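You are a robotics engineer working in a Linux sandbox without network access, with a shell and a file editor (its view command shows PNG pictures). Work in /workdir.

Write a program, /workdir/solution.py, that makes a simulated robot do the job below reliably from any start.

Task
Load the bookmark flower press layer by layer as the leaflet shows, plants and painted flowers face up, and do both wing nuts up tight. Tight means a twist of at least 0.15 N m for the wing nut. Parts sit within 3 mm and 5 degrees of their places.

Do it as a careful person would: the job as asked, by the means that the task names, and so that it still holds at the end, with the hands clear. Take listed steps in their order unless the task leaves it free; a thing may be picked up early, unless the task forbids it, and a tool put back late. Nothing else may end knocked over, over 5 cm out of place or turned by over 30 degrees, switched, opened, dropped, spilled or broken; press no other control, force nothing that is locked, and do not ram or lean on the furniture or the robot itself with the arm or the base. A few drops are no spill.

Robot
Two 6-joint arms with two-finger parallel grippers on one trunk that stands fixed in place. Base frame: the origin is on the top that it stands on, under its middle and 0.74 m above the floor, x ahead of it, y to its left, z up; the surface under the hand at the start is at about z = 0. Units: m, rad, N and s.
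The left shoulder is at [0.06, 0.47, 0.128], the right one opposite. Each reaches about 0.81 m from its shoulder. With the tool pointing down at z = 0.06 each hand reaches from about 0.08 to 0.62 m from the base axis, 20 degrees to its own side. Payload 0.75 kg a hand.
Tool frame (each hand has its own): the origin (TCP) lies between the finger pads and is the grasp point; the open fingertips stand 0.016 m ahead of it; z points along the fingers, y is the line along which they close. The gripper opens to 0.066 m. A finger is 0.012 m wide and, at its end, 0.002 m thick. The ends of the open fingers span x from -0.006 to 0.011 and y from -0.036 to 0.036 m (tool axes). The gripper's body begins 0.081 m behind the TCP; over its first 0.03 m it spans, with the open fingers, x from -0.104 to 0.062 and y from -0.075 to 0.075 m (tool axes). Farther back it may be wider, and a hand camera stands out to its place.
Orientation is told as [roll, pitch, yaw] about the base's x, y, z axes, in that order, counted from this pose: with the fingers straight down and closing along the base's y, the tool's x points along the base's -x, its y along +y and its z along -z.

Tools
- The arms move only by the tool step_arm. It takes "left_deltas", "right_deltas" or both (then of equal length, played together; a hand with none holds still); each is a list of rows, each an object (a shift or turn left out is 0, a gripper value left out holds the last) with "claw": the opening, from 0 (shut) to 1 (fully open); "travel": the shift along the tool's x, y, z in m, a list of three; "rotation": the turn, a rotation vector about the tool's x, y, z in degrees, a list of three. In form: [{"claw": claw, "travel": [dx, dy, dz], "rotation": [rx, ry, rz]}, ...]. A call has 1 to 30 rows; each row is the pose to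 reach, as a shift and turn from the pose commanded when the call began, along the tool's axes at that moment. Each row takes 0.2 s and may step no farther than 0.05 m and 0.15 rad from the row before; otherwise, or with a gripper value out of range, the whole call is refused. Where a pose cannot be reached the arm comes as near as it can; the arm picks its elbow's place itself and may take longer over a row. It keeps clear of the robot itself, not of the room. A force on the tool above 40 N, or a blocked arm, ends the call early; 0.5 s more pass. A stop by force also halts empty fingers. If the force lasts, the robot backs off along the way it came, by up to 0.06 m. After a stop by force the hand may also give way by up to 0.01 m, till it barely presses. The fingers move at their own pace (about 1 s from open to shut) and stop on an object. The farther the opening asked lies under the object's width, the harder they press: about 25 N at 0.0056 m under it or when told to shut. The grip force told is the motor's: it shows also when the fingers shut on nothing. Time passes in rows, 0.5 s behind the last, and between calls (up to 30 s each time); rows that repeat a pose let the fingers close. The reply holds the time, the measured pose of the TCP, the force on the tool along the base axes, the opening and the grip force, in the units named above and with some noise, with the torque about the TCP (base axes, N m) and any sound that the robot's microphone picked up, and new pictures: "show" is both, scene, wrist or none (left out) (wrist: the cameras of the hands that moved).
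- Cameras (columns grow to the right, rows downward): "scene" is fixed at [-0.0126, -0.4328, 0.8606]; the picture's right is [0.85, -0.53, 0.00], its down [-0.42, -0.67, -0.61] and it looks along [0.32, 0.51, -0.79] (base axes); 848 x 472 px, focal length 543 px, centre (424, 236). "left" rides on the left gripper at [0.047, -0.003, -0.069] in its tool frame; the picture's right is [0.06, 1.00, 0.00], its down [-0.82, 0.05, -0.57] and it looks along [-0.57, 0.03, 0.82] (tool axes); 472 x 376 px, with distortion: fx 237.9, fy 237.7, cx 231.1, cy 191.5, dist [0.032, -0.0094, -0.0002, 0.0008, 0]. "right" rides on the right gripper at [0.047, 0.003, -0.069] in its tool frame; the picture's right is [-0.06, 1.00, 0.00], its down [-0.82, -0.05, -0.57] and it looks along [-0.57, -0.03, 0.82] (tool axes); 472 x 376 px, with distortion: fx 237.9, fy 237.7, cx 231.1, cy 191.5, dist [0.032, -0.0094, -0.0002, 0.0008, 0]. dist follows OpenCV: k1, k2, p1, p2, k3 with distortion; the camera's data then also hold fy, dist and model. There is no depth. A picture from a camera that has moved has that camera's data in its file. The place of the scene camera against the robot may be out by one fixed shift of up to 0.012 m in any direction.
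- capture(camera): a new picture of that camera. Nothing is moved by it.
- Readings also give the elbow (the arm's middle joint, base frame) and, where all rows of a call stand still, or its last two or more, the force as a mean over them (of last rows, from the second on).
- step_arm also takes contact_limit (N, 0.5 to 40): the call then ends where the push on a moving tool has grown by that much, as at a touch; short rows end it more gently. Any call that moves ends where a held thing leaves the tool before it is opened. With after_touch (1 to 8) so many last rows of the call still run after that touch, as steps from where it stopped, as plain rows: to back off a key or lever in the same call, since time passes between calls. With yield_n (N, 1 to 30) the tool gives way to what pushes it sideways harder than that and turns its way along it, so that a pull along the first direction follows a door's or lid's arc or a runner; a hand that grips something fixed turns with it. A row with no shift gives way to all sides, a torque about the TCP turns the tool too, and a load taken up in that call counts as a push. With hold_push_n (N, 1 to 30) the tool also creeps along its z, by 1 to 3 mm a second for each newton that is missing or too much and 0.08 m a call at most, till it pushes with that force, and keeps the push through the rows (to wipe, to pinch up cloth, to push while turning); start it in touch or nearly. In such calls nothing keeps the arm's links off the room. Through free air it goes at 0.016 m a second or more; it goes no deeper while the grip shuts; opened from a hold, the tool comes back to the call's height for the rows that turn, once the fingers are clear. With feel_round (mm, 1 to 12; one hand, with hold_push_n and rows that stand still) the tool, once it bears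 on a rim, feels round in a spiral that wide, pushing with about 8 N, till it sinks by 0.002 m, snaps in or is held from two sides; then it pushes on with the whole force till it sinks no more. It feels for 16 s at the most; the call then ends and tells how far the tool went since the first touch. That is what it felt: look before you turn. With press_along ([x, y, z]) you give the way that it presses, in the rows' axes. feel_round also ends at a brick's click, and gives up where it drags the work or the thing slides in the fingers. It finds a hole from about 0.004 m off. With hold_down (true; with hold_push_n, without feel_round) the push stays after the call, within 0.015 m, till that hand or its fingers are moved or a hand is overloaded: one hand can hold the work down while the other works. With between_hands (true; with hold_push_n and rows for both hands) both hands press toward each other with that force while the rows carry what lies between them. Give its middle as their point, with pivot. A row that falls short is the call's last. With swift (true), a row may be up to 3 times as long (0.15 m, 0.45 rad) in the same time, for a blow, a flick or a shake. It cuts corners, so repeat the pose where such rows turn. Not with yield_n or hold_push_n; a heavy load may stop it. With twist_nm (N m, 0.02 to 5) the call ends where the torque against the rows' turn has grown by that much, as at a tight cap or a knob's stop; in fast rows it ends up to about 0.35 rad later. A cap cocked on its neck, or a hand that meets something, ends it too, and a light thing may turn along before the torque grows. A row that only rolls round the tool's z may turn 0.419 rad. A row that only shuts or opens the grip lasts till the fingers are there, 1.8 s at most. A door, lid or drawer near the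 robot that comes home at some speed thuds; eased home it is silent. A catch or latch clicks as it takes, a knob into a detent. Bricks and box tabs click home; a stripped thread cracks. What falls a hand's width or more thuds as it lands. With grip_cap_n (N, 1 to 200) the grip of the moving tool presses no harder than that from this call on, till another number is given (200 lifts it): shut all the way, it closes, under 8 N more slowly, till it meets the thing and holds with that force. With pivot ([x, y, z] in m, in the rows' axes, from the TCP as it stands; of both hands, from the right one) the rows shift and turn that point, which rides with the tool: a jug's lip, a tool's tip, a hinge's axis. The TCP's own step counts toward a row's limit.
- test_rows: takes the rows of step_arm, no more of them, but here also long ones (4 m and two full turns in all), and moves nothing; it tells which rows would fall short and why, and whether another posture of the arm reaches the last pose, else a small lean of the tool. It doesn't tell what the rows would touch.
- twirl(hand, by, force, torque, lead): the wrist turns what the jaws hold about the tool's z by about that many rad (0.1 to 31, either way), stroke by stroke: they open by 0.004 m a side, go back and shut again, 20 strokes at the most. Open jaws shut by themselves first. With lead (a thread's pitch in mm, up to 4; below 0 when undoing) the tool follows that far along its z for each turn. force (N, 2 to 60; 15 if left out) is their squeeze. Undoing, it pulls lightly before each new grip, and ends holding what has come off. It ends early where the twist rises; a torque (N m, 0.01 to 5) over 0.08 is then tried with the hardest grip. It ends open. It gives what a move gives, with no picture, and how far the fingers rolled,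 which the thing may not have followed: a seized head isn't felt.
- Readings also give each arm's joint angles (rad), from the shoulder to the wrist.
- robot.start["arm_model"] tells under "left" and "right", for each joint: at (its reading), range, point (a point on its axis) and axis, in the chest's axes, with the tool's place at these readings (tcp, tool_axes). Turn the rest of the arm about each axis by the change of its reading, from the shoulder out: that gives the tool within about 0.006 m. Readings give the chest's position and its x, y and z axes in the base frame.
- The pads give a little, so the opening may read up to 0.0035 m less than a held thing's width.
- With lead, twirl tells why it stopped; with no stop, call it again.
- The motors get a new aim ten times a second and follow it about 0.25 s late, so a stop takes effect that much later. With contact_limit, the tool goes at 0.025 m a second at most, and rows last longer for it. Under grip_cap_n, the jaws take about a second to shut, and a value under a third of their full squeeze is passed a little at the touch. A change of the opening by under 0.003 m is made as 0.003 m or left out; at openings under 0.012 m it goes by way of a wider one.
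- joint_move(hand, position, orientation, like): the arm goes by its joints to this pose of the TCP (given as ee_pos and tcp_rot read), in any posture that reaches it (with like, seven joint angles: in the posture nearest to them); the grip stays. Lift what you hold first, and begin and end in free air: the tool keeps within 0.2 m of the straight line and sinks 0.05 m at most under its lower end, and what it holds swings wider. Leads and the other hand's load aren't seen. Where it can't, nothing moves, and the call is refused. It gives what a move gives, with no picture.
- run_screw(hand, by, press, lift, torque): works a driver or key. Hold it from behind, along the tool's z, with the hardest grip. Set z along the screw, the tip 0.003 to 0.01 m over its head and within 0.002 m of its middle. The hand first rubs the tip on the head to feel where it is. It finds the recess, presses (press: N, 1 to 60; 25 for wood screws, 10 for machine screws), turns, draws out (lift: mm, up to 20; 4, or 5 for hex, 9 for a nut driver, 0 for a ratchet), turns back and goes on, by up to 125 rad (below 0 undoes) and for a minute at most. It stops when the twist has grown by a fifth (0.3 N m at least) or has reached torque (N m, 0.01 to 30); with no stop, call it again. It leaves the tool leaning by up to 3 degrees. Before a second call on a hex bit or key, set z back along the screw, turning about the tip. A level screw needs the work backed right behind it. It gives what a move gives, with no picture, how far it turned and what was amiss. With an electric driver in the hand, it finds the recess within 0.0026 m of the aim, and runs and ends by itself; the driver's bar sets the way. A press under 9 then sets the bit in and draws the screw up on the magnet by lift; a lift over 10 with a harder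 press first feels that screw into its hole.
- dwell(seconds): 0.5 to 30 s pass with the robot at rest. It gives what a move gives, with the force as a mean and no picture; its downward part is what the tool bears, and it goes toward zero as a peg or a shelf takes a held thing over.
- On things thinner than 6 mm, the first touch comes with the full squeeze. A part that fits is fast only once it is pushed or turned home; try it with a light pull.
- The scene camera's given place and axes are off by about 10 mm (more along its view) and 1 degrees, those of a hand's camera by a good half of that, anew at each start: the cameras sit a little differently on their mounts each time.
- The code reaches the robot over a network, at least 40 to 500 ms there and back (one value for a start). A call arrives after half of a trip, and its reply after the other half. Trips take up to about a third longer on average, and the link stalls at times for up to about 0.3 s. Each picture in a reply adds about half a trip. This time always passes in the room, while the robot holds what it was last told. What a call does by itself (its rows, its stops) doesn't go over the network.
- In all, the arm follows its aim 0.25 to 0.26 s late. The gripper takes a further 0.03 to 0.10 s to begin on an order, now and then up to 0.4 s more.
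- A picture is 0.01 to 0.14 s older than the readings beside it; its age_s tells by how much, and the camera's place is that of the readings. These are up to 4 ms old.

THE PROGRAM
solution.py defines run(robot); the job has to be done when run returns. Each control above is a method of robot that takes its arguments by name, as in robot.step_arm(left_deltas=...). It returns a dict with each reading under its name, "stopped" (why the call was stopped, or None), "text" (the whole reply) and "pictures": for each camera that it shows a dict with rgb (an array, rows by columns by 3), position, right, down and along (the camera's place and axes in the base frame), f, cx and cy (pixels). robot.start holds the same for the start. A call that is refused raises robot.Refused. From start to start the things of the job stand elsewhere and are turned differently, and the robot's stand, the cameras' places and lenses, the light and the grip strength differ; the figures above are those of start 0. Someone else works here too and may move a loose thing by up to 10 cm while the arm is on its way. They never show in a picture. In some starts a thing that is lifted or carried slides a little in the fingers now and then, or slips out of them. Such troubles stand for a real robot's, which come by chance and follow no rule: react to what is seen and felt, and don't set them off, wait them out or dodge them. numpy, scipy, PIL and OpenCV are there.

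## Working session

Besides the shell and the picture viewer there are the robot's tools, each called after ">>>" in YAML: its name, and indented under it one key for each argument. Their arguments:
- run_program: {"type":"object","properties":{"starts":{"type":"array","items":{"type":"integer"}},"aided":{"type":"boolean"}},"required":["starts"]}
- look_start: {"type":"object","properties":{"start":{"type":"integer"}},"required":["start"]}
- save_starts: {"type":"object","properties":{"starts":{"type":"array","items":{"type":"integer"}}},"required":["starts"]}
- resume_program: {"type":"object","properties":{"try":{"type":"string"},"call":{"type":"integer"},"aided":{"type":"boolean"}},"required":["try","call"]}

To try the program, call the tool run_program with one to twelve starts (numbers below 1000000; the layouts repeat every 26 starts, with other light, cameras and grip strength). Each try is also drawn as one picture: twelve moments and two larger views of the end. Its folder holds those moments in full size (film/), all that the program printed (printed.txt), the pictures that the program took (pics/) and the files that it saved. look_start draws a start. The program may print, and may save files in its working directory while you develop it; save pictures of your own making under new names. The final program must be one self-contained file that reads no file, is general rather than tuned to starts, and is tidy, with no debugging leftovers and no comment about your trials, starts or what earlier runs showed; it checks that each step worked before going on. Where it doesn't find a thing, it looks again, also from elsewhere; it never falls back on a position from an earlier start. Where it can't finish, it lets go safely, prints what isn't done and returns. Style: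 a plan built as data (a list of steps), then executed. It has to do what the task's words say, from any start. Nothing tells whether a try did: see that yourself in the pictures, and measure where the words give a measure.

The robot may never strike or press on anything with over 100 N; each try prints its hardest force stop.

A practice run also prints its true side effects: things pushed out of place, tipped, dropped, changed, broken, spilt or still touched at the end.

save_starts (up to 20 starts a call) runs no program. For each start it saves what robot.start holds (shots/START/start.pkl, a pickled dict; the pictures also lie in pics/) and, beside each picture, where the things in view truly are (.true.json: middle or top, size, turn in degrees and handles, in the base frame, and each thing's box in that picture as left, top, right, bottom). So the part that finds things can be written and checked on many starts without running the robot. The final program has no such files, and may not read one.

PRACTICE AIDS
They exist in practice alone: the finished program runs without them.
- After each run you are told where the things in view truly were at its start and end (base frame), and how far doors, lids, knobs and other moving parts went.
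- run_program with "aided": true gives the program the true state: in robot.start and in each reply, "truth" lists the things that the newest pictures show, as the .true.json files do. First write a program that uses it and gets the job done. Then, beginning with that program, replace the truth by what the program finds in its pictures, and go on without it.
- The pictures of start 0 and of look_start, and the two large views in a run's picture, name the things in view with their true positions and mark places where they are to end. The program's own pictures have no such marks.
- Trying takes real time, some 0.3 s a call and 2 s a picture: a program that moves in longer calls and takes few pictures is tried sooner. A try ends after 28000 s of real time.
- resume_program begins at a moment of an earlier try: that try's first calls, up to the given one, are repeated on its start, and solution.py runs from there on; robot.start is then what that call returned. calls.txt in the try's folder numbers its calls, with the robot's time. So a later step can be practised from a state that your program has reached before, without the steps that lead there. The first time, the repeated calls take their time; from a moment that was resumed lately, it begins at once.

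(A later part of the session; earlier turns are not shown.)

```bash
cd /workdir && head -c 29000 src/m_job.py
```

```text
# ---------------------------------------------------------------- the workplace

class Grasp:
    """A way to take a part: by which arm, with the tool where, and how wide the fingers open and close.

    Without a width, the part may come to sit in the fingers anyhow. Grounded fingertips touch what it lies on.
    """

    def __init__(self, arm, tool, part_pose, width, opening, cost=0.0, grounded=False):
        self.arm, self.tool, self.width, self.opening = arm, tool, width, opening
        self.cost, self.grounded = cost, grounded
        self.held = inverse(tool) @ part_pose

    @property
    def holds(self):
        return abs(self.arm.gap - self.width + 0.001) < 0.0035 if self.width else self.arm.gap > 0.0015


class Bench:
    """What is known of the things on the table, and looking for them."""

    FIRST_LOOKS = [((0.24, 0.27, 0.22), -0.3), ((0.3, 0.24, 0.25), -0.4), ((0.24, 0.33, 0.2), -0.15)]
    BEARING_LOOKS = [((-0.13, 0.22, 0.22), -0.3), ((-0.13, 0.27, 0.2), -0.2), ((-0.08, 0.2, 0.25), -0.4)]
    SEARCH_LOOKS = [((-0.04, 0.13, 0.17), -1.57, -0.1), ((-0.13, 0.27, 0.22), 0.0, -0.3),
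                    ((-0.19, 0.12, 0.2), -1.57, -0.35), ((-0.17, 0.1, 0.2), 0.0, -0.3),
                    ((-0.01, 0.33, 0.2), -1.57, -0.2), ((0.05, 0.12, 0.2), -1.57, -0.3),
                    ((-0.17, 0.3, 0.2), -1.57, -0.3), ((-0.02, 0.24, 0.22), 0.0, -0.3)]

    def __init__(self, robot):
        self.rig = Rig(robot)
        self.arms = list(self.rig.arms.values())
        self.parts = []
        self.press = None
        self.stack = []
        self.washers = set()
        self.nuts = {}
        self.busy = set()
        self.carried = self.brought = None
        self.missed = []
        self.retrying = False

    @property
    def stack_top(self):
        return BASE_TOP + sum(SHAPES[kind].height for kind in self.stack)

    @property
    def top_layer(self):
        return self.stack[-1] if self.stack else 'base'

    def bolt(self, end):
        """The tip of the bolt at the left (1) or right (-1) end of the press."""
        return apply(self.press, [end * HOLE_SPAN / 2, 0, BOLT_TOP - BASE_TOP])

    def own_arm(self, end):
        return next(arm for arm in self.arms if arm.side == end)

    def find_mat(self):
        """Tells each arm roughly where the mat lies, from places that are given by the readings alone."""
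        for arm in sorted(self.arms, key=lambda a: -a.side * a.told[1, 3]):
            for (x, y, z), lean in self.FIRST_LOOKS:
                arm.reset_to(tool_at((x, y * arm.side, z), 0.0, lean))
                if arm.calibrate(self.rig.call('capture', camera=arm.hand), 200):
                    break
            else:
                raise Trouble(f'the {arm.hand} camera does not make out the mat')

    def take_bearings(self, arm):
        """Seats an arm afresh, from a place where its camera sees much of the mat's grid and rim."""
        for (x, y, z), lean in self.BEARING_LOOKS:
            reply = arm.over_to(tool_at((x, y * arm.side, z), 0.0, lean), look=False, show=True, hold=2, claw=FULL_GAP)
            if arm.calibrate(reply, 600):
                break
        self.note(arm.look(reply))

    # ------------------------------------------------------------ sharing the space

    def rest(self, arm):
        arm.over_to(tool_at((-0.08, 0.36 * arm.side, 0.19), 0.0), look=False)
        self.busy.discard(arm)

    def use(self, arm):
        """Sends the other arm out of the way."""
        for other in self.arms:
            if other is not arm and (other in self.busy or abs(other.pose[1, 3]) < 0.33):
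                self.rest(other)
        self.busy.add(arm)

    def press_block(self):
        """The base with what lies on it, but for the last two millimetres, which things on it may reach down to."""
        return Block(self.press, (*-BASE.half, -BASE_TOP), (*BASE.half, self.stack_top - BASE_TOP - 0.002))

    def over_press(self, points, margin):
        return (np.abs(apply(inverse(self.press), points)[..., :2]) < BASE.half + margin).all(-1)

    def headroom(self, points):
        """How far the points stay over the table, the mat and the press."""
        floor = np.where(on_mat(points, 0.002), MAT_TOP, 0.0)
        if self.press is not None:
            floor[self.over_press(points, 0.001)] = self.stack_top
        return float((points[:, 2] - floor).min())

    def blocks(self, arm, without=None):
        """The things to keep clear of."""
        blocks = [LEAFLET, Block(arm.place, (-0.047, -0.047, 0), (0.047, 0.047, 0.06)),
                  Block(arm.place, (-0.022, -0.022, 0), (0.022, 0.022, 1.0))]
        if self.press is not None and without != 'press':
            blocks.append(self.press_block())
            for end in (-1, 1):
                top = np.array([0.017, 0.017, 0.015] if end in self.nuts else [0.004, 0.004, 0.001])
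                blocks.append(Block(frame(None, self.bolt(end)), (*-top[:2], -BOLT_TOP), top))
        return blocks + [Block(part.pose, *part.shape.box) for part in self.parts if part is not without]

    def clearance(self, arm, tool, gap, without=None):
        points = arm.hull(tool, gap)
        return min(block.distance(points) for block in self.blocks(arm, without))

    def strain(self, arm, tool, gap, without=None):
        """What it costs to have the tool at a pose: nothing in easy reach and in the clear, endless if impossible."""
        slack = arm.slack(tool)
        if slack < 0.08:
            return np.inf
        room = min(self.clearance(arm, tool, gap, without), apply(tool, BODY)[:, 2].min() - RAIL_TOP)
        return 3 * max(0.0, 0.4 - slack) + 150 * max(0.0, 0.005 - room) if room > 0.001 else np.inf

    def misgivings(self, tool):
        """What it costs to try a grasp like one that has missed."""
        return sum(1.0 for pose in self.missed if (np.abs(difference(tool, pose)) < [0.008] * 3 + [0.15] * 3).all())

    # ------------------------------------------------------------ keeping track of things

    def loose(self, part):
        """Whether a sighting is of a loose part, not of the leaflet, the press or something on its bolts."""
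        place, eye = part.pose[:3, 3], part.view.pose[:3, 3]
        if LEAFLET.distance(np.linspace(place, eye, 60)) < 0.005 or np.linalg.norm(place - eye) > 0.42:
            return False
        if self.press is None:
            return True
        sight = np.linspace(2 * place - eye, eye, 400)
        if part.shape in (WASHER, NUT):
            taken = self.washers if part.shape is WASHER else self.nuts
            seats = [np.r_[self.bolt(end)[:2], self.stack_top + 0.004] for end in taken]
        else:
            square = abs(wrap(yaw_of(part.pose) - yaw_of(self.press), np.pi)) < 0.1 and place[2] < BOLT_TOP - 0.002
            seats = [np.r_[self.press[:2, 3], self.stack_top]] * int(square)
        if any(np.linalg.norm(sight - seat, axis=1).min() < 0.009 for seat in seats):
            return False
        return self.press_block().distance(np.linspace(part.middle, eye, 60)) > 0

    def without_nuts(self, view):
        """The picture with the nuts that are on their bolts blotted out."""
        view = view.copy()
        for nut in self.nuts.values():
            NUT.hide(view, nut.pose, 5)
        return view

    def note(self, view, kind=None):
        """Takes in the parts that a picture shows, in place of what was known of those spots."""
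        view = self.without_nuts(view)
        finders = {'washer': [find_leaning_washers if self.retrying else find_washers], 'wing nut': [find_nuts]}.get(kind, [find_slabs, find_washers])
        seen = [part for finder in finders for part in finder(view, (MAT_TOP + RAIL_TOP) / 2)]
        if self.press is None:
            self.press = next(find_presses(view, self.top_layer, self.stack_top), None)
        elif self.retrying:
            seen += [part for finder in finders for part in finder(view, BOARD_TOP)
                     if self.over_press(part.middle, 0.02) and all(np.linalg.norm(part.middle - other.middle) > 0.01 for other in seen)]
        seen = [part for part in seen if self.loose(part)]
        self.parts = seen + [old for old in self.parts if self.loose(old) and
                             all(np.linalg.norm((old.middle - new.middle)[:2]) > 0.015 for new in seen)]
        trace('noted', [(p.kind, np.round(p.pose[:3, 3] * 1e3).tolist()) for p in seen])
        return seen

    def search(self, found, what):
        """Looks round with both hands till found() holds."""
        for (x, y, z), heading, lean in self.SEARCH_LOOKS:
            for arm in sorted(self.arms, key=lambda a: a not in self.busy):
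                target = tool_at((x, y * arm.side, z), heading * arm.side, lean)
                if found():
                    return
                if arm.slack(target) > 0.1 and self.clearance(arm, target, FULL_GAP) > 0.01:
                    self.use(arm)
                    self.note(arm.over_to(target, claw=FULL_GAP), what)
        if not found():
            raise Trouble(f'no {what} is to be seen')

    def known(self, kind):
        self.search(lambda: any(part.kind == kind for part in self.parts), kind)
        return [part for part in self.parts if part.kind == kind]

    def find_press(self):
        self.search(lambda: self.press is not None, 'press')

    def see_press(self, view):
        """Measures the press anew by its top layer and its bolts; tells whether it was made out."""
        view = self.without_nuts(view)
        shape = THREADED_BOARD if self.washers else SHAPES[self.top_layer]
        known = shifted(self.press, [0, 0, self.stack_top - BASE_TOP])
        top, top_share, _ = fit_outline([view], shape, known, ON_MAT * [0.5, 0.5, 1, 1, 1, 0.4], (8, 4, 2))
        if top_share < 0.6:
            wider = fit_outline([view], shape, known, ON_MAT, (24, 16, 8, 4, 2))
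            top, top_share = max((top, top_share), wider[:2], key=lambda fit: fit[1])
        guess = flat_frame(*top[:2, 3], BASE_TOP, yaw_of(top))
        stayed = np.abs(apply(guess, BASE.holes) - apply(self.press, BASE.holes)).max() < 0.003
        starts = [(guess, (3, 2, 1.5, 1.5)), (guess, (7, 5, 3, 2, 1.5, 1.5))] + [(self.press, (3, 2, 1.5, 1.5))] * int(stayed)
        fits = [fit_outline([view], Bolts(self.stack_top, self.washers), start, ON_MAT * [0.12, 0.12, 1, 1, 1, 0.12], reaches)
                for start, reaches in starts]
        press, share, _ = max(fits, key=lambda fit: fit[1])
        trace('press', top[:2, 3] * 1e3, '%.2f' % top_share, press[:2, 3] * 1e3, '%.2f %.2f' % (np.degrees(yaw_of(press)), share), ['%.2f' % fit[1] for fit in fits])
        if top_share < 0.4 or (share < 0.4 and not stayed and not self.nuts):
            return False
        self.press = press if share >= 0.4 else guess if self.nuts else self.press
        for end, nut in self.nuts.items():
            nut.pose = frame(nut.pose[:3, :3], np.r_[self.bolt(end)[:2], nut.pose[2, 3]])
        return True

    def look_at_press(self, end=0):
        """A picture of the press from nearby, in which it is made out; searches where it has gone."""
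        for attempt in range(6):
            self.find_press()
            sides = [end] if end else [-1, 1]
            looks = [(arm, tool_at(self.press[:3, 3] * [1, 1, 0] + [0, 0.045 * side, 0.14 + 0.01 * attempt],
                                   -side * heading, -0.15))
                     for side in sides for arm in self.arms for heading in ((1.57, 0.8), (0.8, 0.0))[attempt % 2]]
            arm, tool = min(looks, key=lambda look: self.strain(*look, FULL_GAP) + 0.1 * (look[0] not in self.busy))
            self.use(arm)
            view = arm.over_to(tool, claw=FULL_GAP)
            if self.see_press(view):
                return view
            if attempt % 2:
                self.press = None
                self.note(view)
        raise Trouble('the press is not to be made out')

    def take_stock(self, kind, end):
        """After a mishap: forgets where the loose parts lay, and gives a new picture of the press."""
        self.parts = []
        view = self.look_at_press(end)
        self.note(view, kind)
        return view


# ---------------------------------------------------------------- layers and washers

class Loader(Bench):
    """Puts the flat parts over the bolts."""

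    GRIP = {STRIP: 12, BOARD: 25, WASHER: 25}
    ENTRY = 0.005

    def seat(self, arm, shape, end, bottom):
        """The pose of a flat part over the bolts, with its underside at this height."""
        if shape is not WASHER:
            return shifted(self.press, [0, 0, bottom + shape.height - BASE_TOP]) @ flat_frame(0, 0, 0, (arm.side > 0) * np.pi)
        return flat_frame(*self.bolt(end)[:2], bottom + shape.height, -arm.side * np.pi / 4)

    def grasps(self, part, end):
        """The ways to take a flat part that let an arm both fetch it and put it over the bolts."""
        shape = part.shape
        if shape is WASHER and part.pose[2, 2] < 0.96:
            x, y, z = part.pose[:3, 2]
            uphill = flat_frame(*part.pose[:3, 3], np.arctan2(-y, -x)) @ frame(turn([0, -np.arccos(z), 0]))
            ways = [(uphill, 0.0025, 0.0), (uphill @ flat_frame(0, 0, 0, np.pi), -0.0025, 0.0)]
            depth, opening = 0.003, 0.028
        elif shape is WASHER:
            level = frame(turn(np.cross([0, 0, 1.0], part.pose[:3, 2])), part.pose[:3, 3])
            ways = [(level @ flat_frame(0, 0, 0, yaw), 0.0, 0.1 * abs(yaw)) for yaw in np.radians([0, 30, -30, 60, -60, 90, -90])]
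            depth, opening = 0.005, 0.03
        else:
            offsets = (0.062, 0.075, 0.03) if shape is STRIP else (0.045, 0.062, 0.03, 0.08)
            ways = [(part.pose @ flat_frame(0, 0, 0, yaw), offset, 0.15 * rank)
                    for yaw in (0, np.pi) for rank, offset in enumerate(offsets)]
            depth, opening = 0.009, FULL_GAP
        view = part.view.copy()
        shape.hide(view, part.pose, 2)
        for (pose, offset, cost), lean, arm in itertools.product(ways, (0.0, 0.2, 0.35), self.arms):
            tool = pose @ tool_at((-offset, 0, -depth), 0.0, lean) @ frame(None, (-0.003, 0, -TIP))
            tips = apply(tool, finger_points(opening, [0]))
            lift = max(0.0, 0.0008 - self.headroom(tips))
            tool = shifted(tool, [0, 0, lift])
            grasp = Grasp(arm, tool, pose, 2 * shape.half[1], opening, grounded=lift > 0.002)
            low, high = (self.seat(arm, shape, end, z) @ inverse(grasp.held) for z in (self.stack_top, 0.1))
            swing = abs(wrap(yaw_of(low) - yaw_of(tool)))
            cost += lean + 0.1 * (arm not in self.busy) + 0.5 * (arm.side == -end) + max(0.0, swing - 1.2) + self.misgivings(tool)
            if not self.over_press(pose[:3, 3], 0.0):
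                spots = apply(tool, finger_points(opening + 0.002, [0]))[:, :2]
                cost += 1 + 4 * sum(cluttered(view, np.insert(spots, 2, z, 1)) for z in (pose[2, 3] - 0.003, RAIL_TOP))
            yield cost, grasp, (tool, shifted(tool, [0, 0, 0.08]), low, high)

    def best_grasp(self, part, options):
        """The cheapest of the options whose poses are in easy reach and clear of other things."""
        best = None
        for cost, grasp, poses in sorted(options, key=lambda option: option[0]):
            if best is not None and cost >= best.cost:
                break
            slack = 1.0
            for pose in poses:
                slack = min(slack, grasp.arm.slack(pose)) if slack > 0.08 else slack
            room = self.clearance(grasp.arm, grasp.tool, grasp.opening, part) if slack > 0.08 else 0.0
            grasp.cost = cost + 3 * max(0.0, 0.4 - slack) + 150 * max(0.0, 0.005 - room)
            if room > 0.001 and (best is None or grasp.cost < best.cost):
                best = grasp
        return best

    def go_over(self, kind, end):
        """Brings a hand over a part of this kind, checks that it is still there, and gives the grasp for it."""
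        for _ in range(8):
            choices = [(self.best_grasp(part, self.grasps(part, end)), part) for part in self.known(kind)]
            choices = [choice for choice in choices if choice[0] is not None]
            if not choices:
                raise Trouble(f'the {kind} lies where no hand can take it')
            grasp, part = min(choices, key=lambda c: c[0].cost - end * c[1].pose[1, 3])
            arm = grasp.arm
            self.use(arm)
            self.parts.remove(part)
            view = arm.over_to(shifted(grasp.tool, [0, 0, 0.08]), claw=grasp.opening)
            seen = [new for new in self.note(view, kind)
                    if new.kind == kind and np.linalg.norm((new.pose - part.pose)[:3, 3]) < 0.012]
            if seen and seen[0].pose[2, 2] < 0.96:
                seen[0].pose, _ = fit_leaning([part.view, view], part.shape, seen[0].pose)
            grasp = seen and self.best_grasp(seen[0], [o for o in self.grasps(seen[0], end) if o[1].arm is arm])
            if not grasp:
                continue
            pose = grasp.tool @ grasp.held
            closer = arm.over_to(shifted(grasp.tool, [0, 0, 0.024]))
            found, _ = fit_leaning([view, closer], part.shape, pose)
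            if angle_between(found[:3, 2], pose[:3, 2]) > 0.2:
                seen[0].pose = found
            elif fit_outline([closer], part.shape, found, ON_MAT, (5, 2))[1] > 0.5:
                if part.shape is WASHER:
                    found = frame(turn(np.cross(pose[:3, 2], found[:3, 2])) @ pose[:3, :3], found[:3, 3])
                pose = found
                grasp.tool = pose @ inverse(grasp.held)
                trace('grasp', kind, arm.hand, pose[:3, 3] * 1e3, np.degrees(yaw_of(pose)), 'held', grasp.held[:3, 3] * 1e3, 'cost %.2f' % grasp.cost)
                self.parts.remove(seen[0])
                return grasp
        raise Trouble(f'the {kind} is not where it was seen')

    def close_on(self, grasp, force):
        """Lowers the open fingers round a part and shuts them."""
        arm, pose = grasp.arm, grasp.tool @ grasp.held
        tips = finger_points(grasp.opening, [0])[[1, 7]]
        level = apply(grasp.tool, tips)[:, 2].mean()

        def above():
            return apply(arm.pose, tips)[:, 2].mean() - level

        self.missed.append(grasp.tool)
        arm.settle(shifted(grasp.tool, [0, 0, 0.02]), tips, (0.0015, 0.004, 0.04))
        arm.go(shifted(grasp.tool, [0, 0, 0.001]), pace=0.006)
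        if above() < 0.006:
            arm.settle(grasp.tool, tips, (0.001, 0.0008, 0.04), tries=6)
        if 0.0012 < above() < 0.006:
            arm.dip(tips, level, 1)
        if above() > 0.0025:
            raise Trouble('the fingers do not get down round the part')
        if grasp.grounded:
            arm.bear_down(0.028)
        arm.grip(0.0, grip_cap_n=force)
        trace('gripped', arm.gap, 'off', difference(arm.pose, grasp.tool) * 1e3)
        grasp.held = inverse(arm.pose) @ pose
        if not grasp.holds:
            raise Trouble('the fingers did not close on the part')
        self.missed.pop()

    def see_held(self, grasp, shape, view):
        """Measures anew how a part sits in the fingers, since it may have slid."""
        if not grasp.holds:
            raise Trouble('the part has slipped out of the fingers')
        held, share = fit_held(view, shape, grasp.held)
        trace('held', difference(held, grasp.held) * 1e3, '%.2f' % share)
        if share < 0.5:
            if grasp.width:
                raise Trouble('the part in the fingers is not to be made out')
            return 0.0
        moved = np.abs(apply(held, shape.holes) - apply(grasp.held, shape.holes)).max()
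        grasp.held = held
        return moved

    def thread(self, grasp, shape, end):
        """Lowers a held part till the bolts are in its holes."""
        arm = grasp.arm

        def tool(bottom):
            return self.seat(arm, shape, end, bottom) @ inverse(grasp.held)

        for _ in range(6):
            if shape is WASHER and abs(grasp.held[0, 2]) > 0.55:
                raise Trouble('the washer has tipped in the fingers')
            aside = [0, 0, 0.03] if shape is WASHER else [-0.06, 0, 0.012]
            view = arm.over_to(shifted(tool(BOLT_TOP + 0.01), aside))
            self.see_held(grasp, shape, view)
            shape.hide(view, view.tool @ grasp.held)
            if not self.see_press(view):
                raise Trouble('the press is not where it was')
            arm.go(shifted(tool(BOLT_TOP + 0.01), [0, 0, aside[2]]))
            self.see_held(grasp, shape, arm.go_and_look(tool(BOLT_TOP + 0.007), pace=0.008))
            for _ in range(3):
                mouths = apply(grasp.held, shape.mouths())
                arm.settle(tool(BOLT_TOP - 0.001), mouths, (0.0005, 0.0015, 0.035), above=0.005)
                if self.see_held(grasp, shape, arm.look()) < 0.0006:
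                    break
            arm.dip(mouths, BOLT_TOP - self.ENTRY, 1 if shape is WASHER else 3)
            self.see_held(grasp, shape, arm.look())
            errors = apply(arm.pose @ grasp.held, shape.mouths()) - apply(tool(BOLT_TOP) @ grasp.held, shape.mouths())
            trace('entry', errors.ravel() * 1e3, 'pitch %.2f' % grasp.held[0, 2], arm.force)
            if errors[:, 2].max() < -0.0018 and np.linalg.norm(errors[:, :2], axis=1).max() < 0.0045:
                return
            arm.rise(arm.pose[2, 3] + 0.012, pace=0.004)
        raise Trouble('the holes do not go over the bolts')

    def lower(self, grasp, shape):
        """Slides a layer down the bolts till the fingers all but touch the stack."""
        arm = grasp.arm
        entered = self.seat(arm, shape, 0, BOLT_TOP) @ inverse(grasp.held)
        lowest = min(apply(entered, finger_points(grasp.width, [0]))[:, 2].min(), BOLT_TOP)
        final = shifted(entered, [0, 0, self.stack_top + 0.0015 - lowest])
        way = arm.pose[2, 3] - final[2, 3]
        for left in np.linspace(way, 0, int(np.ceil(way / 0.013)) + 1)[1:]:
            arm.go(shifted(final, [0, 0, left]), pace=0.003)
            trace('lower', difference(arm.pose, final) * 1e3, arm.force)

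    def push_home(self, end, heading):
        """Strokes down, with a fingertip on each side of the bolt, a washer that hangs on it; gives a new picture."""
        arm = self.own_arm(end)

        def tool(height):
            return tool_at((*self.bolt(end)[:2], height), heading) @ frame(None, (-0.003, 0, -TIP))

        self.use(arm)
        arm.over_to(tool(BOLT_TOP + 0.015), claw=0.013)
        arm.settle(tool(BOLT_TOP + 0.012), limits=(0.001, 0.003, 0.05), tries=8)
        arm.go(tool(self.stack_top + WASHER.height + 0.001), pace=0.002)
        trace('pushed home', difference(arm.pose, tool(self.stack_top + WASHER.height)) * 1e3, arm.force)
        arm.grip(0.032)
        return arm.go_and_look(tool(TRAVEL_HEIGHT - TIP), pace=0.015)

    def put_back(self, grasp):
        """Lays a held part down where it was taken from."""
        grasp.arm.over_to(shifted(grasp.tool, [0, 0, 0.02]), look=False)
        grasp.arm.go(shifted(grasp.tool, [0, 0, 0.001]), pace=0.004)

    def lies_in_place(self, view, kind, end):
        """Whether a picture shows the part flat on the stack, round the bolts."""
        shape = SHAPES[kind]
        wanted = self.seat(self.arms[0], shape, end, self.stack_top)
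        pose, share, _ = fit_outline([view], shape, wanted, ON_MAT * [0.1, 0.1, 1, 1, 1, 0.1], (4, 3, 2, 1.5))
        errors = apply(pose, shape.holes) - apply(wanted, shape.holes)
        trace('in place?', errors.ravel() * 1e3, '%.2f' % share, shape is WASHER or (slab_kind(view, pose), is_grained(view, pose)))
        if np.abs(errors).max() > 0.0035:
            return False
        if shape is WASHER:
            return share > 0.5
        return share > 0.35 and slab_kind(view, pose) == kind and not (kind == 'card' and is_grained(view, pose))

    def count_in(self, view, kind, end):
        """Counts a part as done if it lies in its place, a washer also after some help; tells whether it does."""
        headings = [np.pi / 4, -np.pi / 4] if kind == 'washer' else []
        while not self.lies_in_place(view, kind, end):
            if not headings or any(part.kind == kind and self.over_press(part.middle, 0.0) for part in self.note(view, kind)):
                return False
            view = self.push_home(end, headings.pop())
        if kind == 'washer':
            self.washers.add(end)
        else:
            self.stack.append(kind)
        self.see_press(view)
        return True

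    def lay(self, kind, end):
        """Puts a layer over both bolts, or a washer over the bolt at this end."""
        if self.retrying and self.count_in(self.take_stock(kind, end), kind, end):
            return
        shape = SHAPES[kind]
        self.find_press()
        grasp = self.go_over(kind, end)
        arm = grasp.arm
        self.close_on(grasp, self.GRIP[shape])
        self.carried = grasp
        self.see_held(grasp, shape, arm.go_and_look(shifted(arm.pose, [0, 0, 0.025]), pace=0.008))
        self.thread(grasp, shape, end)
        self.carried = None
        if shape is not WASHER:
            self.lower(grasp, shape)
        arm.grip(grasp.opening)
        view = arm.go_and_look(shifted(arm.pose, [0, 0, TRAVEL_HEIGHT - arm.pose[2, 3]]), pace=0.015)
        if not self.count_in(view, kind, end):
            raise Trouble(f'the {kind} does not lie in its place')
```

```bash
cd /workdir && cat src/n_nuts.py src/o_screw.py
```

```text
# ---------------------------------------------------------------- standing the wing nuts up

class NutHandler(Loader):
    """Fetches a wing nut; one that lies on its side is first stood up, so that it can be taken from above."""

    WIDTH, OPENING = 0.0327, 0.045
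    LEANS = np.radians([-38, -30, -15, 0, 15, 30, 38, 46])
    HEADINGS = np.radians(np.arange(0, 360, 30))
    SPOTS = [(x, side * y) for side in (-1, 1) for x, y in
             ((-0.11, 0.08), (-0.11, 0.125), (-0.135, 0.1), (-0.08, 0.135), (0.07, 0.11), (0.08, 0.05))]

    def measure_nut(self, end):
        """Looks closely and from two sides at the nut that lies handiest for this end, and gives it."""
        for attempt in range(8):
            part = max(self.known('wing nut'), key=lambda nut: end * nut.pose[1, 3] + (nut.pose[2, 2] > 0.9))
            self.parts.remove(part)
            choices = []
            for arm, heading in itertools.product(self.arms, self.HEADINGS):
                over = flat_frame(*part.middle, heading)
                looks = [over @ tool_at((0.015, 0, 0.05), 0.0, lean) for lean in (-0.3, 0.25)]
                cost = sum(self.strain(arm, look, self.OPENING) for look in looks) + 0.3 * (arm not in self.busy)
                choices.append((cost + 0.1 * abs(wrap(heading + arm.side + attempt)), arm, looks))
            cost, arm, looks = min(choices, key=lambda choice: choice[0])
            if cost == np.inf:
                continue
            self.use(arm)
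            views = [arm.over_to(look, claw=self.OPENING) for look in looks]
            sightings = [new for view in views for new in self.note(view, 'wing nut')
                         if np.linalg.norm((new.middle - part.middle)[:2]) < 0.025]
            pose, share = fit_nut(views, [guess for s in sightings for guess in [s.pose] + s.guesses[:4]])
            self.parts = [other for other in self.parts if other not in sightings]
            if share > 0.6 and all(is_brass(view, pose) for view in views):
                trace('nut', pose[:3, 3] * 1e3, 'axis', pose[:3, 2], 'wings', pose[:3, 0], '%.2f' % share)
                nut = sightings[-1]
                nut.pose, nut.views = pose, views
                self.parts.append(nut)
                return nut
        raise Trouble('the wing nut is not to be made out')

    def tip_grasp(self, arm, pose, flip, lean):
        """The grasp across the ends of both wings, with the fingers clear of the floor."""
        slope = np.arcsin(flip * pose[2, 0])
        askew = np.clip(slope, -0.25, 0.25) * (abs(pose[2, 2]) < 0.9)
        over = flat_frame(*apply(pose, [0, 0, NUT.GRIP_HEIGHT]), yaw_of(pose) - flip * np.pi / 2)
        over = over @ frame(turn([slope - askew, 0, 0])) @ frame(None, (0, 0, -self.WIDTH / 2 * abs(np.sin(askew))))
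        if pose[2, 2] > 0.9 and lean == 0:
            deep, shallow = np.array([0, 0, TIP - 0.007]), np.array([0, 0, TIP - 0.004])
        else:
            deep, shallow = np.array([0.003, 0, TIP - 0.006]), np.array([0.003 + 0.005 * np.sign(lean), 0, TIP])
        fingers = np.vstack([finger_points(gap, [0, 0.004]) for gap in (self.WIDTH, self.OPENING)])
        for point in np.linspace(deep, shallow, 13):
            tool = over @ tool_at((0, 0, 0), 0.0, lean) @ frame(None, -point)
            room = self.headroom(apply(tool, fingers))
            if room > 0.0004:
                break
        cost = 150 * max(0.0, point[2] - TIP + 0.002) if room > -0.0005 and abs(slope) < 0.5 else np.inf
        return Grasp(arm, tool, pose, self.WIDTH, self.OPENING, cost)

    def pinch(self, arm, pose, heading, aside):
        """A grasp from straight above that takes a nut anyhow, as deep down by its hub as the floor allows."""
        hub = apply(pose, [0, 0, 0.004])
        tool = tool_at(hub, heading) @ frame(None, (aside - 0.003, 0, -TIP))
        across = apply(inverse(tool) @ pose, NUT.points)[:, 1]
        width = np.ptp(across)
        tool = tool @ frame(None, (0, across.min() + width / 2, 0))
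        fingers = np.vstack([finger_points(gap, [0, 0.004]) for gap in np.linspace(0.01, width + 0.012, 5)])
        lift = 0.0008 - self.headroom(apply(tool, fingers))
        cost = 300 * max(0.0, lift + 0.004) + 60 * abs(aside) + 0.5 * abs(tool[:3, 1] @ pose[:3, 0])
        return Grasp(arm, shifted(tool, [0, 0, lift]), pose, None, width + 0.012, cost)

    @staticmethod
    def snags(grasp):
        """Whether a closing fingertip may run against the mat's edge."""
        wide, shut = (apply(grasp.tool, finger_points(gap, [0])) for gap in (grasp.opening + 0.002, grasp.width or 0.01))
        return bool((~on_mat(wide) & on_mat(shut) & (shut[:, 2] < MAT_TOP + 0.002)).any())

    def possible(self, nut, grasps):
        """Those of the grasps of a nut that can be made, the easiest first."""
        views = [view.copy() for view in nut.views]
        for view in views:
            NUT.hide(view, nut.pose, 2)
        kept = []
        for grasp in sorted(grasps, key=lambda grasp: grasp.cost)[:60]:
            arm, fingers = grasp.arm, apply(grasp.tool, finger_points(grasp.opening + 0.002, [0, 0.004, 0.008]))
            if grasp.cost < np.inf and arm.slack(shifted(grasp.tool, [0, 0, 0.09])) > 0.05:
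                grasp.cost += self.strain(arm, grasp.tool, grasp.opening, nut) + 0.1 * (arm not in self.busy)
                grasp.cost += 6 * sum(cluttered(view, fingers) for view in views) * (not self.over_press(nut.middle, 0.0))
                grasp.cost += self.misgivings(grasp.tool) + 2 * self.snags(grasp)
                kept += [grasp] * int(grasp.cost < np.inf)
        return sorted(kept, key=lambda grasp: grasp.cost)

    @staticmethod
    def standing_lean(held):
        """The lean of the tool at which the nut in its fingers is upright."""
        return float(np.arctan2(-held[0, 2], -held[2, 2]))

    def set_down_pose(self, held, spot, tool):
        """The tool, moved till the held nut, or else the fingers, are just over a spot of the mat."""
        lowest = apply(tool, np.vstack([apply(held, NUT.points), finger_points(self.WIDTH + 0.003, [0])]))[:, 2].min()
        middle = apply(tool @ held, NUT.MIDDLE)
        return shifted(tool, [spot[0] - middle[0], spot[1] - middle[1], MAT_TOP + 0.0003 - lowest])

    def set_downs(self, grasp, nut, end, tilt):
        """The places where a nut can be put down at this tilt (None: anyhow) and be taken on from, the easiest first."""
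        arm = grasp.arm
        wanted = 0.0 if tilt is None else wrap(self.standing_lean(grasp.held) + tilt)
        lean = float(np.clip(wanted, self.LEANS[0], self.LEANS[-1]))
        if abs(wanted - lean) > 0.4:
            return []
        others, places = self.blocks(arm, nut), []
        leaning = tool_at((0, 0, 0), 0.0, lean)
        if tilt:
            wings = (leaning @ grasp.held)[:3, 0]
            slope = np.arcsin(wings[2] * np.sign(wings[1]))
            leaning = frame(turn([np.copysign(NUT.RESTING_SLOPE, slope) - slope, 0, 0])) @ leaning
        for spot, heading in itertools.product(self.spots, self.HEADINGS):
            if min(block.distance(np.array([[*spot, 0.015]])) for block in others) < 0.03:
                continue
            tool = self.set_down_pose(grasp.held, spot, flat_frame(0, 0, 0, heading) @ leaning)
            cost = 4 * abs(wanted - lean) + self.strain(arm, tool, self.OPENING, nut)
            if cost == np.inf:
                continue
            if not tilt:
                onward = [(self.own_arm(end), tool_at((*spot, 0.028), heading + yaw)) for yaw in (0, np.pi)]
            else:
                lying = tool @ frame(turn([0, lean - wanted, 0])) @ grasp.held
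                lying[:3, 3] += [*spot, MAT_TOP + 0.007] - apply(lying, NUT.MIDDLE)
                onward = [(arm, way.tool) for flip in (1, -1) for steep in self.LEANS[[0, -1]]
                          for way in [self.tip_grasp(arm, lying, flip, steep)]
                          if abs(self.standing_lean(way.held)) < 1.0]
            cost += min((self.strain(hand, pose, self.OPENING, nut) for hand, pose in onward), default=np.inf)
            if cost < np.inf:
                places.append((cost + 0.1 * abs(wrap(yaw_of(tool) - yaw_of(grasp.tool))), spot, tool))
        return sorted(places, key=lambda place: place[0])

    def plan_shift(self, nut, grasps, end):
        """The grasp and the tilt for putting a nut down: upright, else on its side in a handier way, else anyhow."""
        options = []
        for grasp, tilt in itertools.product(grasps, (0, np.pi / 2, -np.pi / 2)):
            wanted = wrap(self.standing_lean(grasp.held) + tilt)
            beyond = abs(wanted - np.clip(wanted, self.LEANS[0], self.LEANS[-1]))
            if beyond < 0.4:
                options.append((grasp.cost + 2 * beyond + 0.2 * abs(wanted) + 0.8 * (tilt != 0), grasp, tilt))
        ways = itertools.product(self.arms, np.radians(np.arange(0, 360, 15)), (0, -0.003, 0.003))
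        pinches = self.possible(nut, [self.pinch(arm, nut.pose, heading, aside) for arm, heading, aside in ways])
        options += [(grasp.cost + 1.5, grasp, None) for grasp in pinches]
        for cost, grasp, tilt in sorted(options, key=lambda option: option[0])[:12]:
            if self.set_downs(grasp, nut, end, tilt):
                trace('plan', '%.2f' % cost, tilt, 'pinch %.2f' % pinches[0].cost if pinches else None)
                return grasp, tilt
        raise Trouble('a wing nut lies where no hand can take it')

    def take_nut(self, nut, grasp, force):
        """Picks the nut up; tells whether it was still where it had been measured."""
        arm = grasp.arm
        self.use(arm)
        self.parts.remove(nut)
        view = arm.over_to(shifted(grasp.tool, [0, 0, 0.03]), claw=grasp.opening)
        if fit_outline([view], NUT, nut.pose, 0.3 * NUT_SPREAD, (4, 3, 2, 2))[1] < 0.5:
            self.note(view, 'wing nut')
            return False
        pose, _, _ = fit_outline([view], NUT, nut.pose, np.array([0.002] * 2 + [0.0005] + [0.02] * 3), (4, 3, 2, 2))
        trace('take nut', arm.hand, 'lean %.0f' % np.degrees(np.arcsin(grasp.tool[2, 0])), 'moved', difference(pose, nut.pose) * 1e3, 'grip', apply(grasp.held, [0, 0, NUT.GRIP_HEIGHT]) * 1e3, grasp.cost)
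        grasp.tool = pose @ inverse(grasp.held)
        self.close_on(grasp, force)
        self.carried = grasp
        self.see_held(grasp, NUT, arm.go_and_look(shifted(arm.pose, [0, 0, 0.025]), pace=0.008))
        return True

    def put_nut_down(self, grasp, end, tilt):
        arm = grasp.arm
        for _ in range(5):
            places = self.set_downs(grasp, None, end, tilt) or self.set_downs(grasp, None, end, None)
            if not places:
                break
            cost, spot, tool = places[0]
            trace('set down', spot, 'axis', (tool @ grasp.held)[:3, 2], 'wings', (tool @ grasp.held)[:3, 0], tilt, cost)
            view = arm.over_to(shifted(tool, [0, 0, 0.03]))
            self.see_held(grasp, NUT, view)
            NUT.hide(view, view.tool @ grasp.held, 3 if grasp.width else 30)
            around = np.vstack([radius * circle(24)[0] for radius in (0.008, 0.016, 0.024)]) + [*spot, MAT_TOP]
            if cluttered(view, around) > 0.08:
                self.spots.remove(spot)
                continue
            tool = self.set_down_pose(grasp.held, spot, tool)
            tool[2, 3] += 0.0 if grasp.width else 0.002
            arm.go(shifted(tool, [0, 0, 0.001]), pace=0.005)
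            arm.settle(tool, [apply(grasp.held, NUT.MIDDLE)], (0.003, 0.0005, 0.05), tries=6)
            self.carried = None
            arm.grip(self.WIDTH + 0.006)
            arm.grip(self.OPENING)
            self.note(arm.go_and_look(shifted(arm.pose, [0, 0, 0.04]), pace=0.008), 'wing nut')
            return
        raise Trouble('there is no free spot for the wing nut')

    def fetch_nut(self, end):
        """Ends with a nut held upright, from above, by the arm on that side."""
        self.spots = list(self.SPOTS)
        for _ in range(10):
            nut = self.measure_nut(end)
            if nut.pose[2, 2] > 0.995 and min(np.linalg.norm((nut.middle - self.bolt(e))[:2]) for e in (-1, 1)) < 0.003:
                raise Trouble('the wing nut stands on a bolt already')
            ways = itertools.product(self.arms, (1, -1), self.LEANS)
            grasps = self.possible(nut, [self.tip_grasp(arm, nut.pose, flip, lean) for arm, flip, lean in ways])
            ready = [grasp for grasp in grasps if grasp.arm.side == end and grasp.tool[2, 2] < -0.98 and grasp.cost < 1.0]
            if ready and nut.pose[2, 2] > 0.98:
                if self.take_nut(nut, ready[0], 25):
                    return ready[0]
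                continue
            grasp, tilt = self.plan_shift(nut, grasps, end)
            if self.take_nut(nut, grasp, 10):
                self.missed.append(grasp.tool)
                self.put_nut_down(grasp, end, tilt)
        raise Trouble('the wing nut does not come to stand upright')


# ---------------------------------------------------------------- doing the wing nuts up

class Screwed:
    """A wing nut on its bolt: the arm that turns it, its pose, and the angle it has been turned by."""

    PITCH = 0.001
    FREE_HEIGHT = BOLT_TOP - 0.0018

    def __init__(self, arm, pose):
        self.arm, self.pose = arm, flat_frame(*pose[:3, 3], yaw_of(pose))
        self.turned = max(0.0, 2 * np.pi * (self.FREE_HEIGHT - pose[2, 3]) / self.PITCH)

    def turn(self, angle):
        self.turned += angle
        self.pose = self.pose @ flat_frame(0, 0, -self.PITCH * angle / (2 * np.pi), -angle)


class Fastener(NutHandler):
    """Starts a wing nut on its bolt, then runs it down and tightens it while the other hand holds the press.

    The nut is run down by the ends of its wings. That grip twists out before the nut is tight, so for the
    last part the fingers stand between the wings and push their faces.
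    """

    PUSH_GAP, CLEAR_GAP, FINGER_MIDDLE, PUSH_ANGLE = 0.018, 0.043, 0.002, 0.75
    TOOL_OVER_NUT = 0.0208
    ROLL, FAST, SLOW = 2.6, 0.41, 0.14
    SQUARE = 0.05
    SNUG, TIGHT = 0.12, 0.36

    def over_bolt(self, arm, end, roll):
        """The tool straight down over a bolt, with its last joint at this angle."""
        place = (*self.bolt(end)[:2], 0.09)
        joints = arm.joints_for(tool_at(place, 0.0))
        if joints is None:
            raise Trouble(f'the {arm.hand} hand cannot reach its bolt')
        joints[5] = arm.clockwise * roll
        return tool_at(place, yaw_of(arm.pose_at(joints)) + np.pi)

    def set_on_bolt(self, grasp, end):
        """Lowers a held nut onto the bolt's tip; tells whether it sits there, and square."""
        arm = grasp.arm

        def tool(bottom):
            yaw = yaw_of(self.over_bolt(arm, end, -self.ROLL) @ grasp.held)
            return flat_frame(*self.bolt(end)[:2], bottom, yaw) @ inverse(grasp.held)

        if angle_between(grasp.held[:3, 2], [0, 0, -1]) > 0.09:
            raise Trouble('the wing nut has tipped in the fingers')
        view = arm.over_to(tool(BOLT_TOP + 0.035))
        self.see_held(grasp, NUT, view)
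        NUT.hide(view, view.tool @ grasp.held)
        if not self.see_press(view):
            raise Trouble('the press is not where it was')
        self.see_held(grasp, NUT, arm.go_and_look(tool(BOLT_TOP + 0.007), pace=0.008))
        for _ in range(3):
            mouths = apply(grasp.held, NUT.mouths())
            arm.settle(tool(BOLT_TOP), mouths, (0.0005, 0.0015, 0.018), above=0.004)
            if self.see_held(grasp, NUT, arm.look()) < 0.0006:
                break
        arm.dip(mouths, Screwed.FREE_HEIGHT)
        self.see_held(grasp, NUT, arm.look())
        pose = arm.pose @ grasp.held
        error = pose[:3, 3] - self.bolt(end)
        trace('dipped', error * 1e3, pose[:2, 2] * 1e3, arm.force)
        return error[2] < -0.0007 and np.linalg.norm(error[:2]) < 0.002 and np.linalg.norm(pose[:2, 2]) < self.SQUARE

    def start_nut(self, grasp, end):
        """Sets a held nut on its bolt, gives it most of a turn and lets go."""
        arm = grasp.arm
        self.use(arm)
        for _ in range(5):
            if self.set_on_bolt(grasp, end):
                self.carried, self.brought, before = None, grasp, arm.roll
                self.see_held(grasp, NUT, arm.look(arm.roll_to(self.ROLL, 0.25, show=True)))
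                nut = self.nuts[end] = Screwed(arm, arm.pose @ grasp.held)
                nut.turned = arm.roll - before
                trace('started', (nut.pose[:3, 3] - self.bolt(end)) * 1e3, (arm.pose @ grasp.held)[:2, 2] * 1e3, arm.force, arm.twist)
                arm.grip(self.CLEAR_GAP)
                return nut
            arm.rise(arm.pose[2, 3] + 0.012, pace=0.004)
        raise Trouble('the wing nut does not go onto its bolt')

    def steady_press(self, end):
        """The hand on the other side takes the top board by its end, leaning out of the turning hand's sweep."""
        arm = self.own_arm(-end)
        top = shifted(self.press, [0, 0, self.stack_top - BASE_TOP]) @ flat_frame(0, 0, 0, (end < 0) * np.pi)
        tool = top @ tool_at((-0.075, 0, -0.009), 0.0, 0.8) @ frame(None, (-0.003, 0, 0.004 - TIP))
        self.busy.add(arm)
        before = self.press
        if not self.see_press(arm.over_to(shifted(tool, [0, 0, 0.035]), claw=FULL_GAP)):
            raise Trouble('the press is not where it was')
        moved = self.press @ inverse(before)
        self.close_on(Grasp(arm, moved @ tool, moved @ top, 2 * BOARD.half[1], FULL_GAP), 25)
        arm.bear_down(0.015)

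    @staticmethod
    def see_nut_on_bolt(views, guess):
        """The pose of a nut that stands on a bolt near the guess; None where there is none."""
        spread = np.array([0.002, 0.002, 0.0015, 0.004, 0.004, 0.15])
        fits = [fit_outline(views, NUT, guess, spread, (6, 4, 3, 2, 2))[:2]]
        turned = [guess @ flat_frame(0, 0, 0, yaw) for yaw in np.arange(0, np.pi, 0.1)]
        for view in views[::-1]:
            if max(fit[1] for fit in fits) < 0.7:
                fits.append(fit_outline(views, NUT, NUT.slide(view, turned, 25), 2 * spread, (6, 4, 3, 2, 2))[:2])
        pose, share = max(fits, key=lambda fit: fit[1])
        trace('on bolt', pose[:3, 3] * 1e3, 'off', (pose - guess)[:3, 3] * 1e3, '%.0f' % np.degrees(wrap(yaw_of(pose) - yaw_of(guess), np.pi)), ['%.2f' % fit[1] for fit in fits])
        return flat_frame(*pose[:3, 3], yaw_of(pose)) if share > 0.75 or share > 0.45 and is_brass(views[-1], pose) else None

    def come_round(self, nut, across, lowest, offset=0.0):
        """Opens the hand and winds it round to the first angle above lowest at which it meets the wings.

        across is the angle from the wings to the tool's x, and offset where along that x the nut is to be.
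        """
        arm = nut.arm
        first = arm.look()
        for _ in range(3):
            roll = lowest + (arm.roll + yaw_of(arm.pose) - yaw_of(nut.pose) - across - lowest) % np.pi
            view = arm.look(arm.roll_to(roll, self.FAST, claw=self.CLEAR_GAP, show=True))
            pose = self.see_nut_on_bolt([first, view], nut.pose)
            if pose is None:
                first = arm.look(arm.roll_to(roll - 2 * np.sign(roll), self.FAST, show=True))
                continue
            nut.pose = pose
            askew = wrap(yaw_of(pose) + across - yaw_of(arm.pose), np.pi)
            if abs(askew) < 0.15:
                tool = tool_at(pose[:3, 3] + [0, 0, self.TOOL_OVER_NUT], yaw_of(arm.pose) + np.pi + askew)
                aim = arm.aim
                arm.settle(tool @ frame(None, (-offset, 0, 0)), [(0, 0, 0.009)], (0.0013, 0.002, 0.05), tries=8)
                if arm.aim is not aim:
                    arm.bear_down(0.0)
                return
        raise Trouble('the wing nut does not stand on its bolt')

    def stroke(self, nut, angle, pace, **options):
        """Shuts the fingers on the ends of the wings and turns them; tells whether the nut went along freely."""
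        arm, before = nut.arm, nut.arm.roll
        try:
            arm.roll_to(before + angle, pace, hold=1, claw=0.0, **options)
            free = abs(arm.gap - self.WIDTH) < 0.004
        except Trouble:
            free = False
        nut.turn(arm.roll - before)
        trace('stroke', '%.2f of %.2f' % (arm.roll - before, angle), 'turned %.1f' % nut.turned, free, 'twist %.2f' % arm.twist, 'gap %.1f' % (arm.gap * 1e3), arm.force)
        if not free:
            arm.grip(self.CLEAR_GAP)
        return free

    def run_down(self, nut):
        """Turns a nut till it bears; tells whether it is then down on its washer, rather than jammed higher up."""
        seat, stopped_at = self.stack_top + WASHER.height, -np.inf
        for _ in range(30):
            self.come_round(nut, np.pi / 2, -self.ROLL)
            wary = nut.turned < max(10, stopped_at + 1) or nut.pose[2, 3] < seat + 0.001
            if not self.stroke(nut, self.ROLL - nut.arm.roll, self.SLOW if wary else self.FAST, twist_nm=self.SNUG):
                if nut.pose[2, 3] < seat + 0.0015:
                    return True
                if nut.turned < stopped_at + 1:
                    return False
                stopped_at = nut.turned
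        raise Trouble('the wing nut does not run down')

    def back_off(self, nut, end):
        """Unscrews a jammed nut and lifts it off its bolt; gives the grasp on it."""
        arm, grasp = nut.arm, self.brought
        for _ in range(20):
            self.come_round(nut, np.pi / 2, self.ROLL + 0.2 - np.pi)
            angle = arm.roll + self.ROLL
            if -0.5 < nut.turned - angle < 1.5:
                angle = nut.turned - 1.5
            if self.stroke(nut, -angle, 0.25) and nut.turned < 0:
                grasp.held = inverse(arm.pose) @ nut.pose
                self.carried = grasp
                del self.nuts[end]
                arm.rise(arm.pose[2, 3] + 0.012, pace=0.003)
                self.own_arm(-end).grip(FULL_GAP)
                self.see_held(grasp, NUT, arm.look())
                return grasp
        raise Trouble('the jammed wing nut does not come off')

    def wrench(self, arm):
        """Turns on in small steps till the twist is reached; gives the twist that the nut has borne twice."""
        twists = [0.0, 0.0]
        while min(twists[-2:]) < self.TIGHT and len(twists) < 20 and arm.roll < self.ROLL + 0.3:
            arm.swivel(0.03 if twists[-1] < self.TIGHT else 0.002, self.FINGER_MIDDLE, 0.015)
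            twists.append(arm.twist)
            trace('wrench', 'roll %.3f' % arm.roll, 'lag', (arm.aim - arm.joints) * 1e3, 'twist %.2f' % arm.twist, 'gap %.1f' % (arm.gap * 1e3), arm.force)
        return min(twists[-2:])

    def tighten(self, nut):
        """Pushes the faces of the wings round till the nut is tight; gives the twist."""
        arm = nut.arm
        for _ in range(8):
            self.come_round(nut, 0.0, -self.ROLL, self.FINGER_MIDDLE)
            arm.grip(self.PUSH_GAP)
            before = arm.roll
            try:
                arm.swivel(self.ROLL - before, self.FINGER_MIDDLE, 0.06, twist_nm=self.SNUG)
                bears = arm.twist > self.SNUG + 0.05
            except Trouble:
                bears = True
            twist = self.wrench(arm) if bears else 0.0
            nut.turn(max(0.0, arm.roll - before - self.PUSH_ANGLE))
            trace('pushed', '%.2f' % (arm.roll - before), twist)
            arm.grip(self.CLEAR_GAP)
            if twist >= self.TIGHT:
                return twist
        raise Trouble('the wing nut does not come tight')

    def return_to_nut(self, end):
        """Looks whether a nut stands on this bolt, and if so brings the open hand down round it."""
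        arm, known = self.own_arm(end), self.nuts.pop(end, None)
        self.use(arm)
        for rolls in ((-1.5, 1.5), (-2.5, 0.5))[:2 if known else 1]:
            views = [arm.over_to(shifted(self.over_bolt(arm, end, rolls[0]), [0, 0, 0.02]), claw=self.CLEAR_GAP),
                     arm.look(arm.roll_to(rolls[1], self.FAST, show=True))]
            guess = known.pose if known else flat_frame(*self.bolt(end)[:2], Screwed.FREE_HEIGHT, 0.0)
            pose = self.see_nut_on_bolt(views, guess)
            if pose is not None:
                nut = self.nuts[end] = known or Screwed(arm, pose)
                nut.pose = pose
                arm.go(frame(arm.pose[:3, :3], pose[:3, 3] + [0, 0, self.TOOL_OVER_NUT]), pace=0.006)
                arm.bear_down(0.0)
                return nut
        return None

    def let_go(self):
        """Opens both hands where they are and lifts them clear."""
        for arm in self.arms:
            arm.sag = arm.SAG.copy()
            arm.grip(FULL_GAP)
        for arm in self.arms:
            arm.rise(TRAVEL_HEIGHT + 0.01, pace=0.015)

    def fasten(self, kind, end):
        """Does the wing nut at this end up tight, fetching it first if it is not on its bolt yet."""
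        if self.retrying:
            self.take_stock(kind, end)
        nut = self.return_to_nut(end) if self.retrying else None
        nut = nut or self.start_nut(self.fetch_nut(end), end)
        for _ in range(4):
            self.steady_press(end)
            if self.run_down(nut):
                twist = self.tighten(nut)
                self.let_go()
                self.see_press(nut.arm.look())
                print(f'The {nut.arm.hand} wing nut is tight with {twist:.2f} N m.')
                return
            nut = self.start_nut(self.back_off(nut, end), end)
        raise Trouble('the wing nut jams on its bolt')
```

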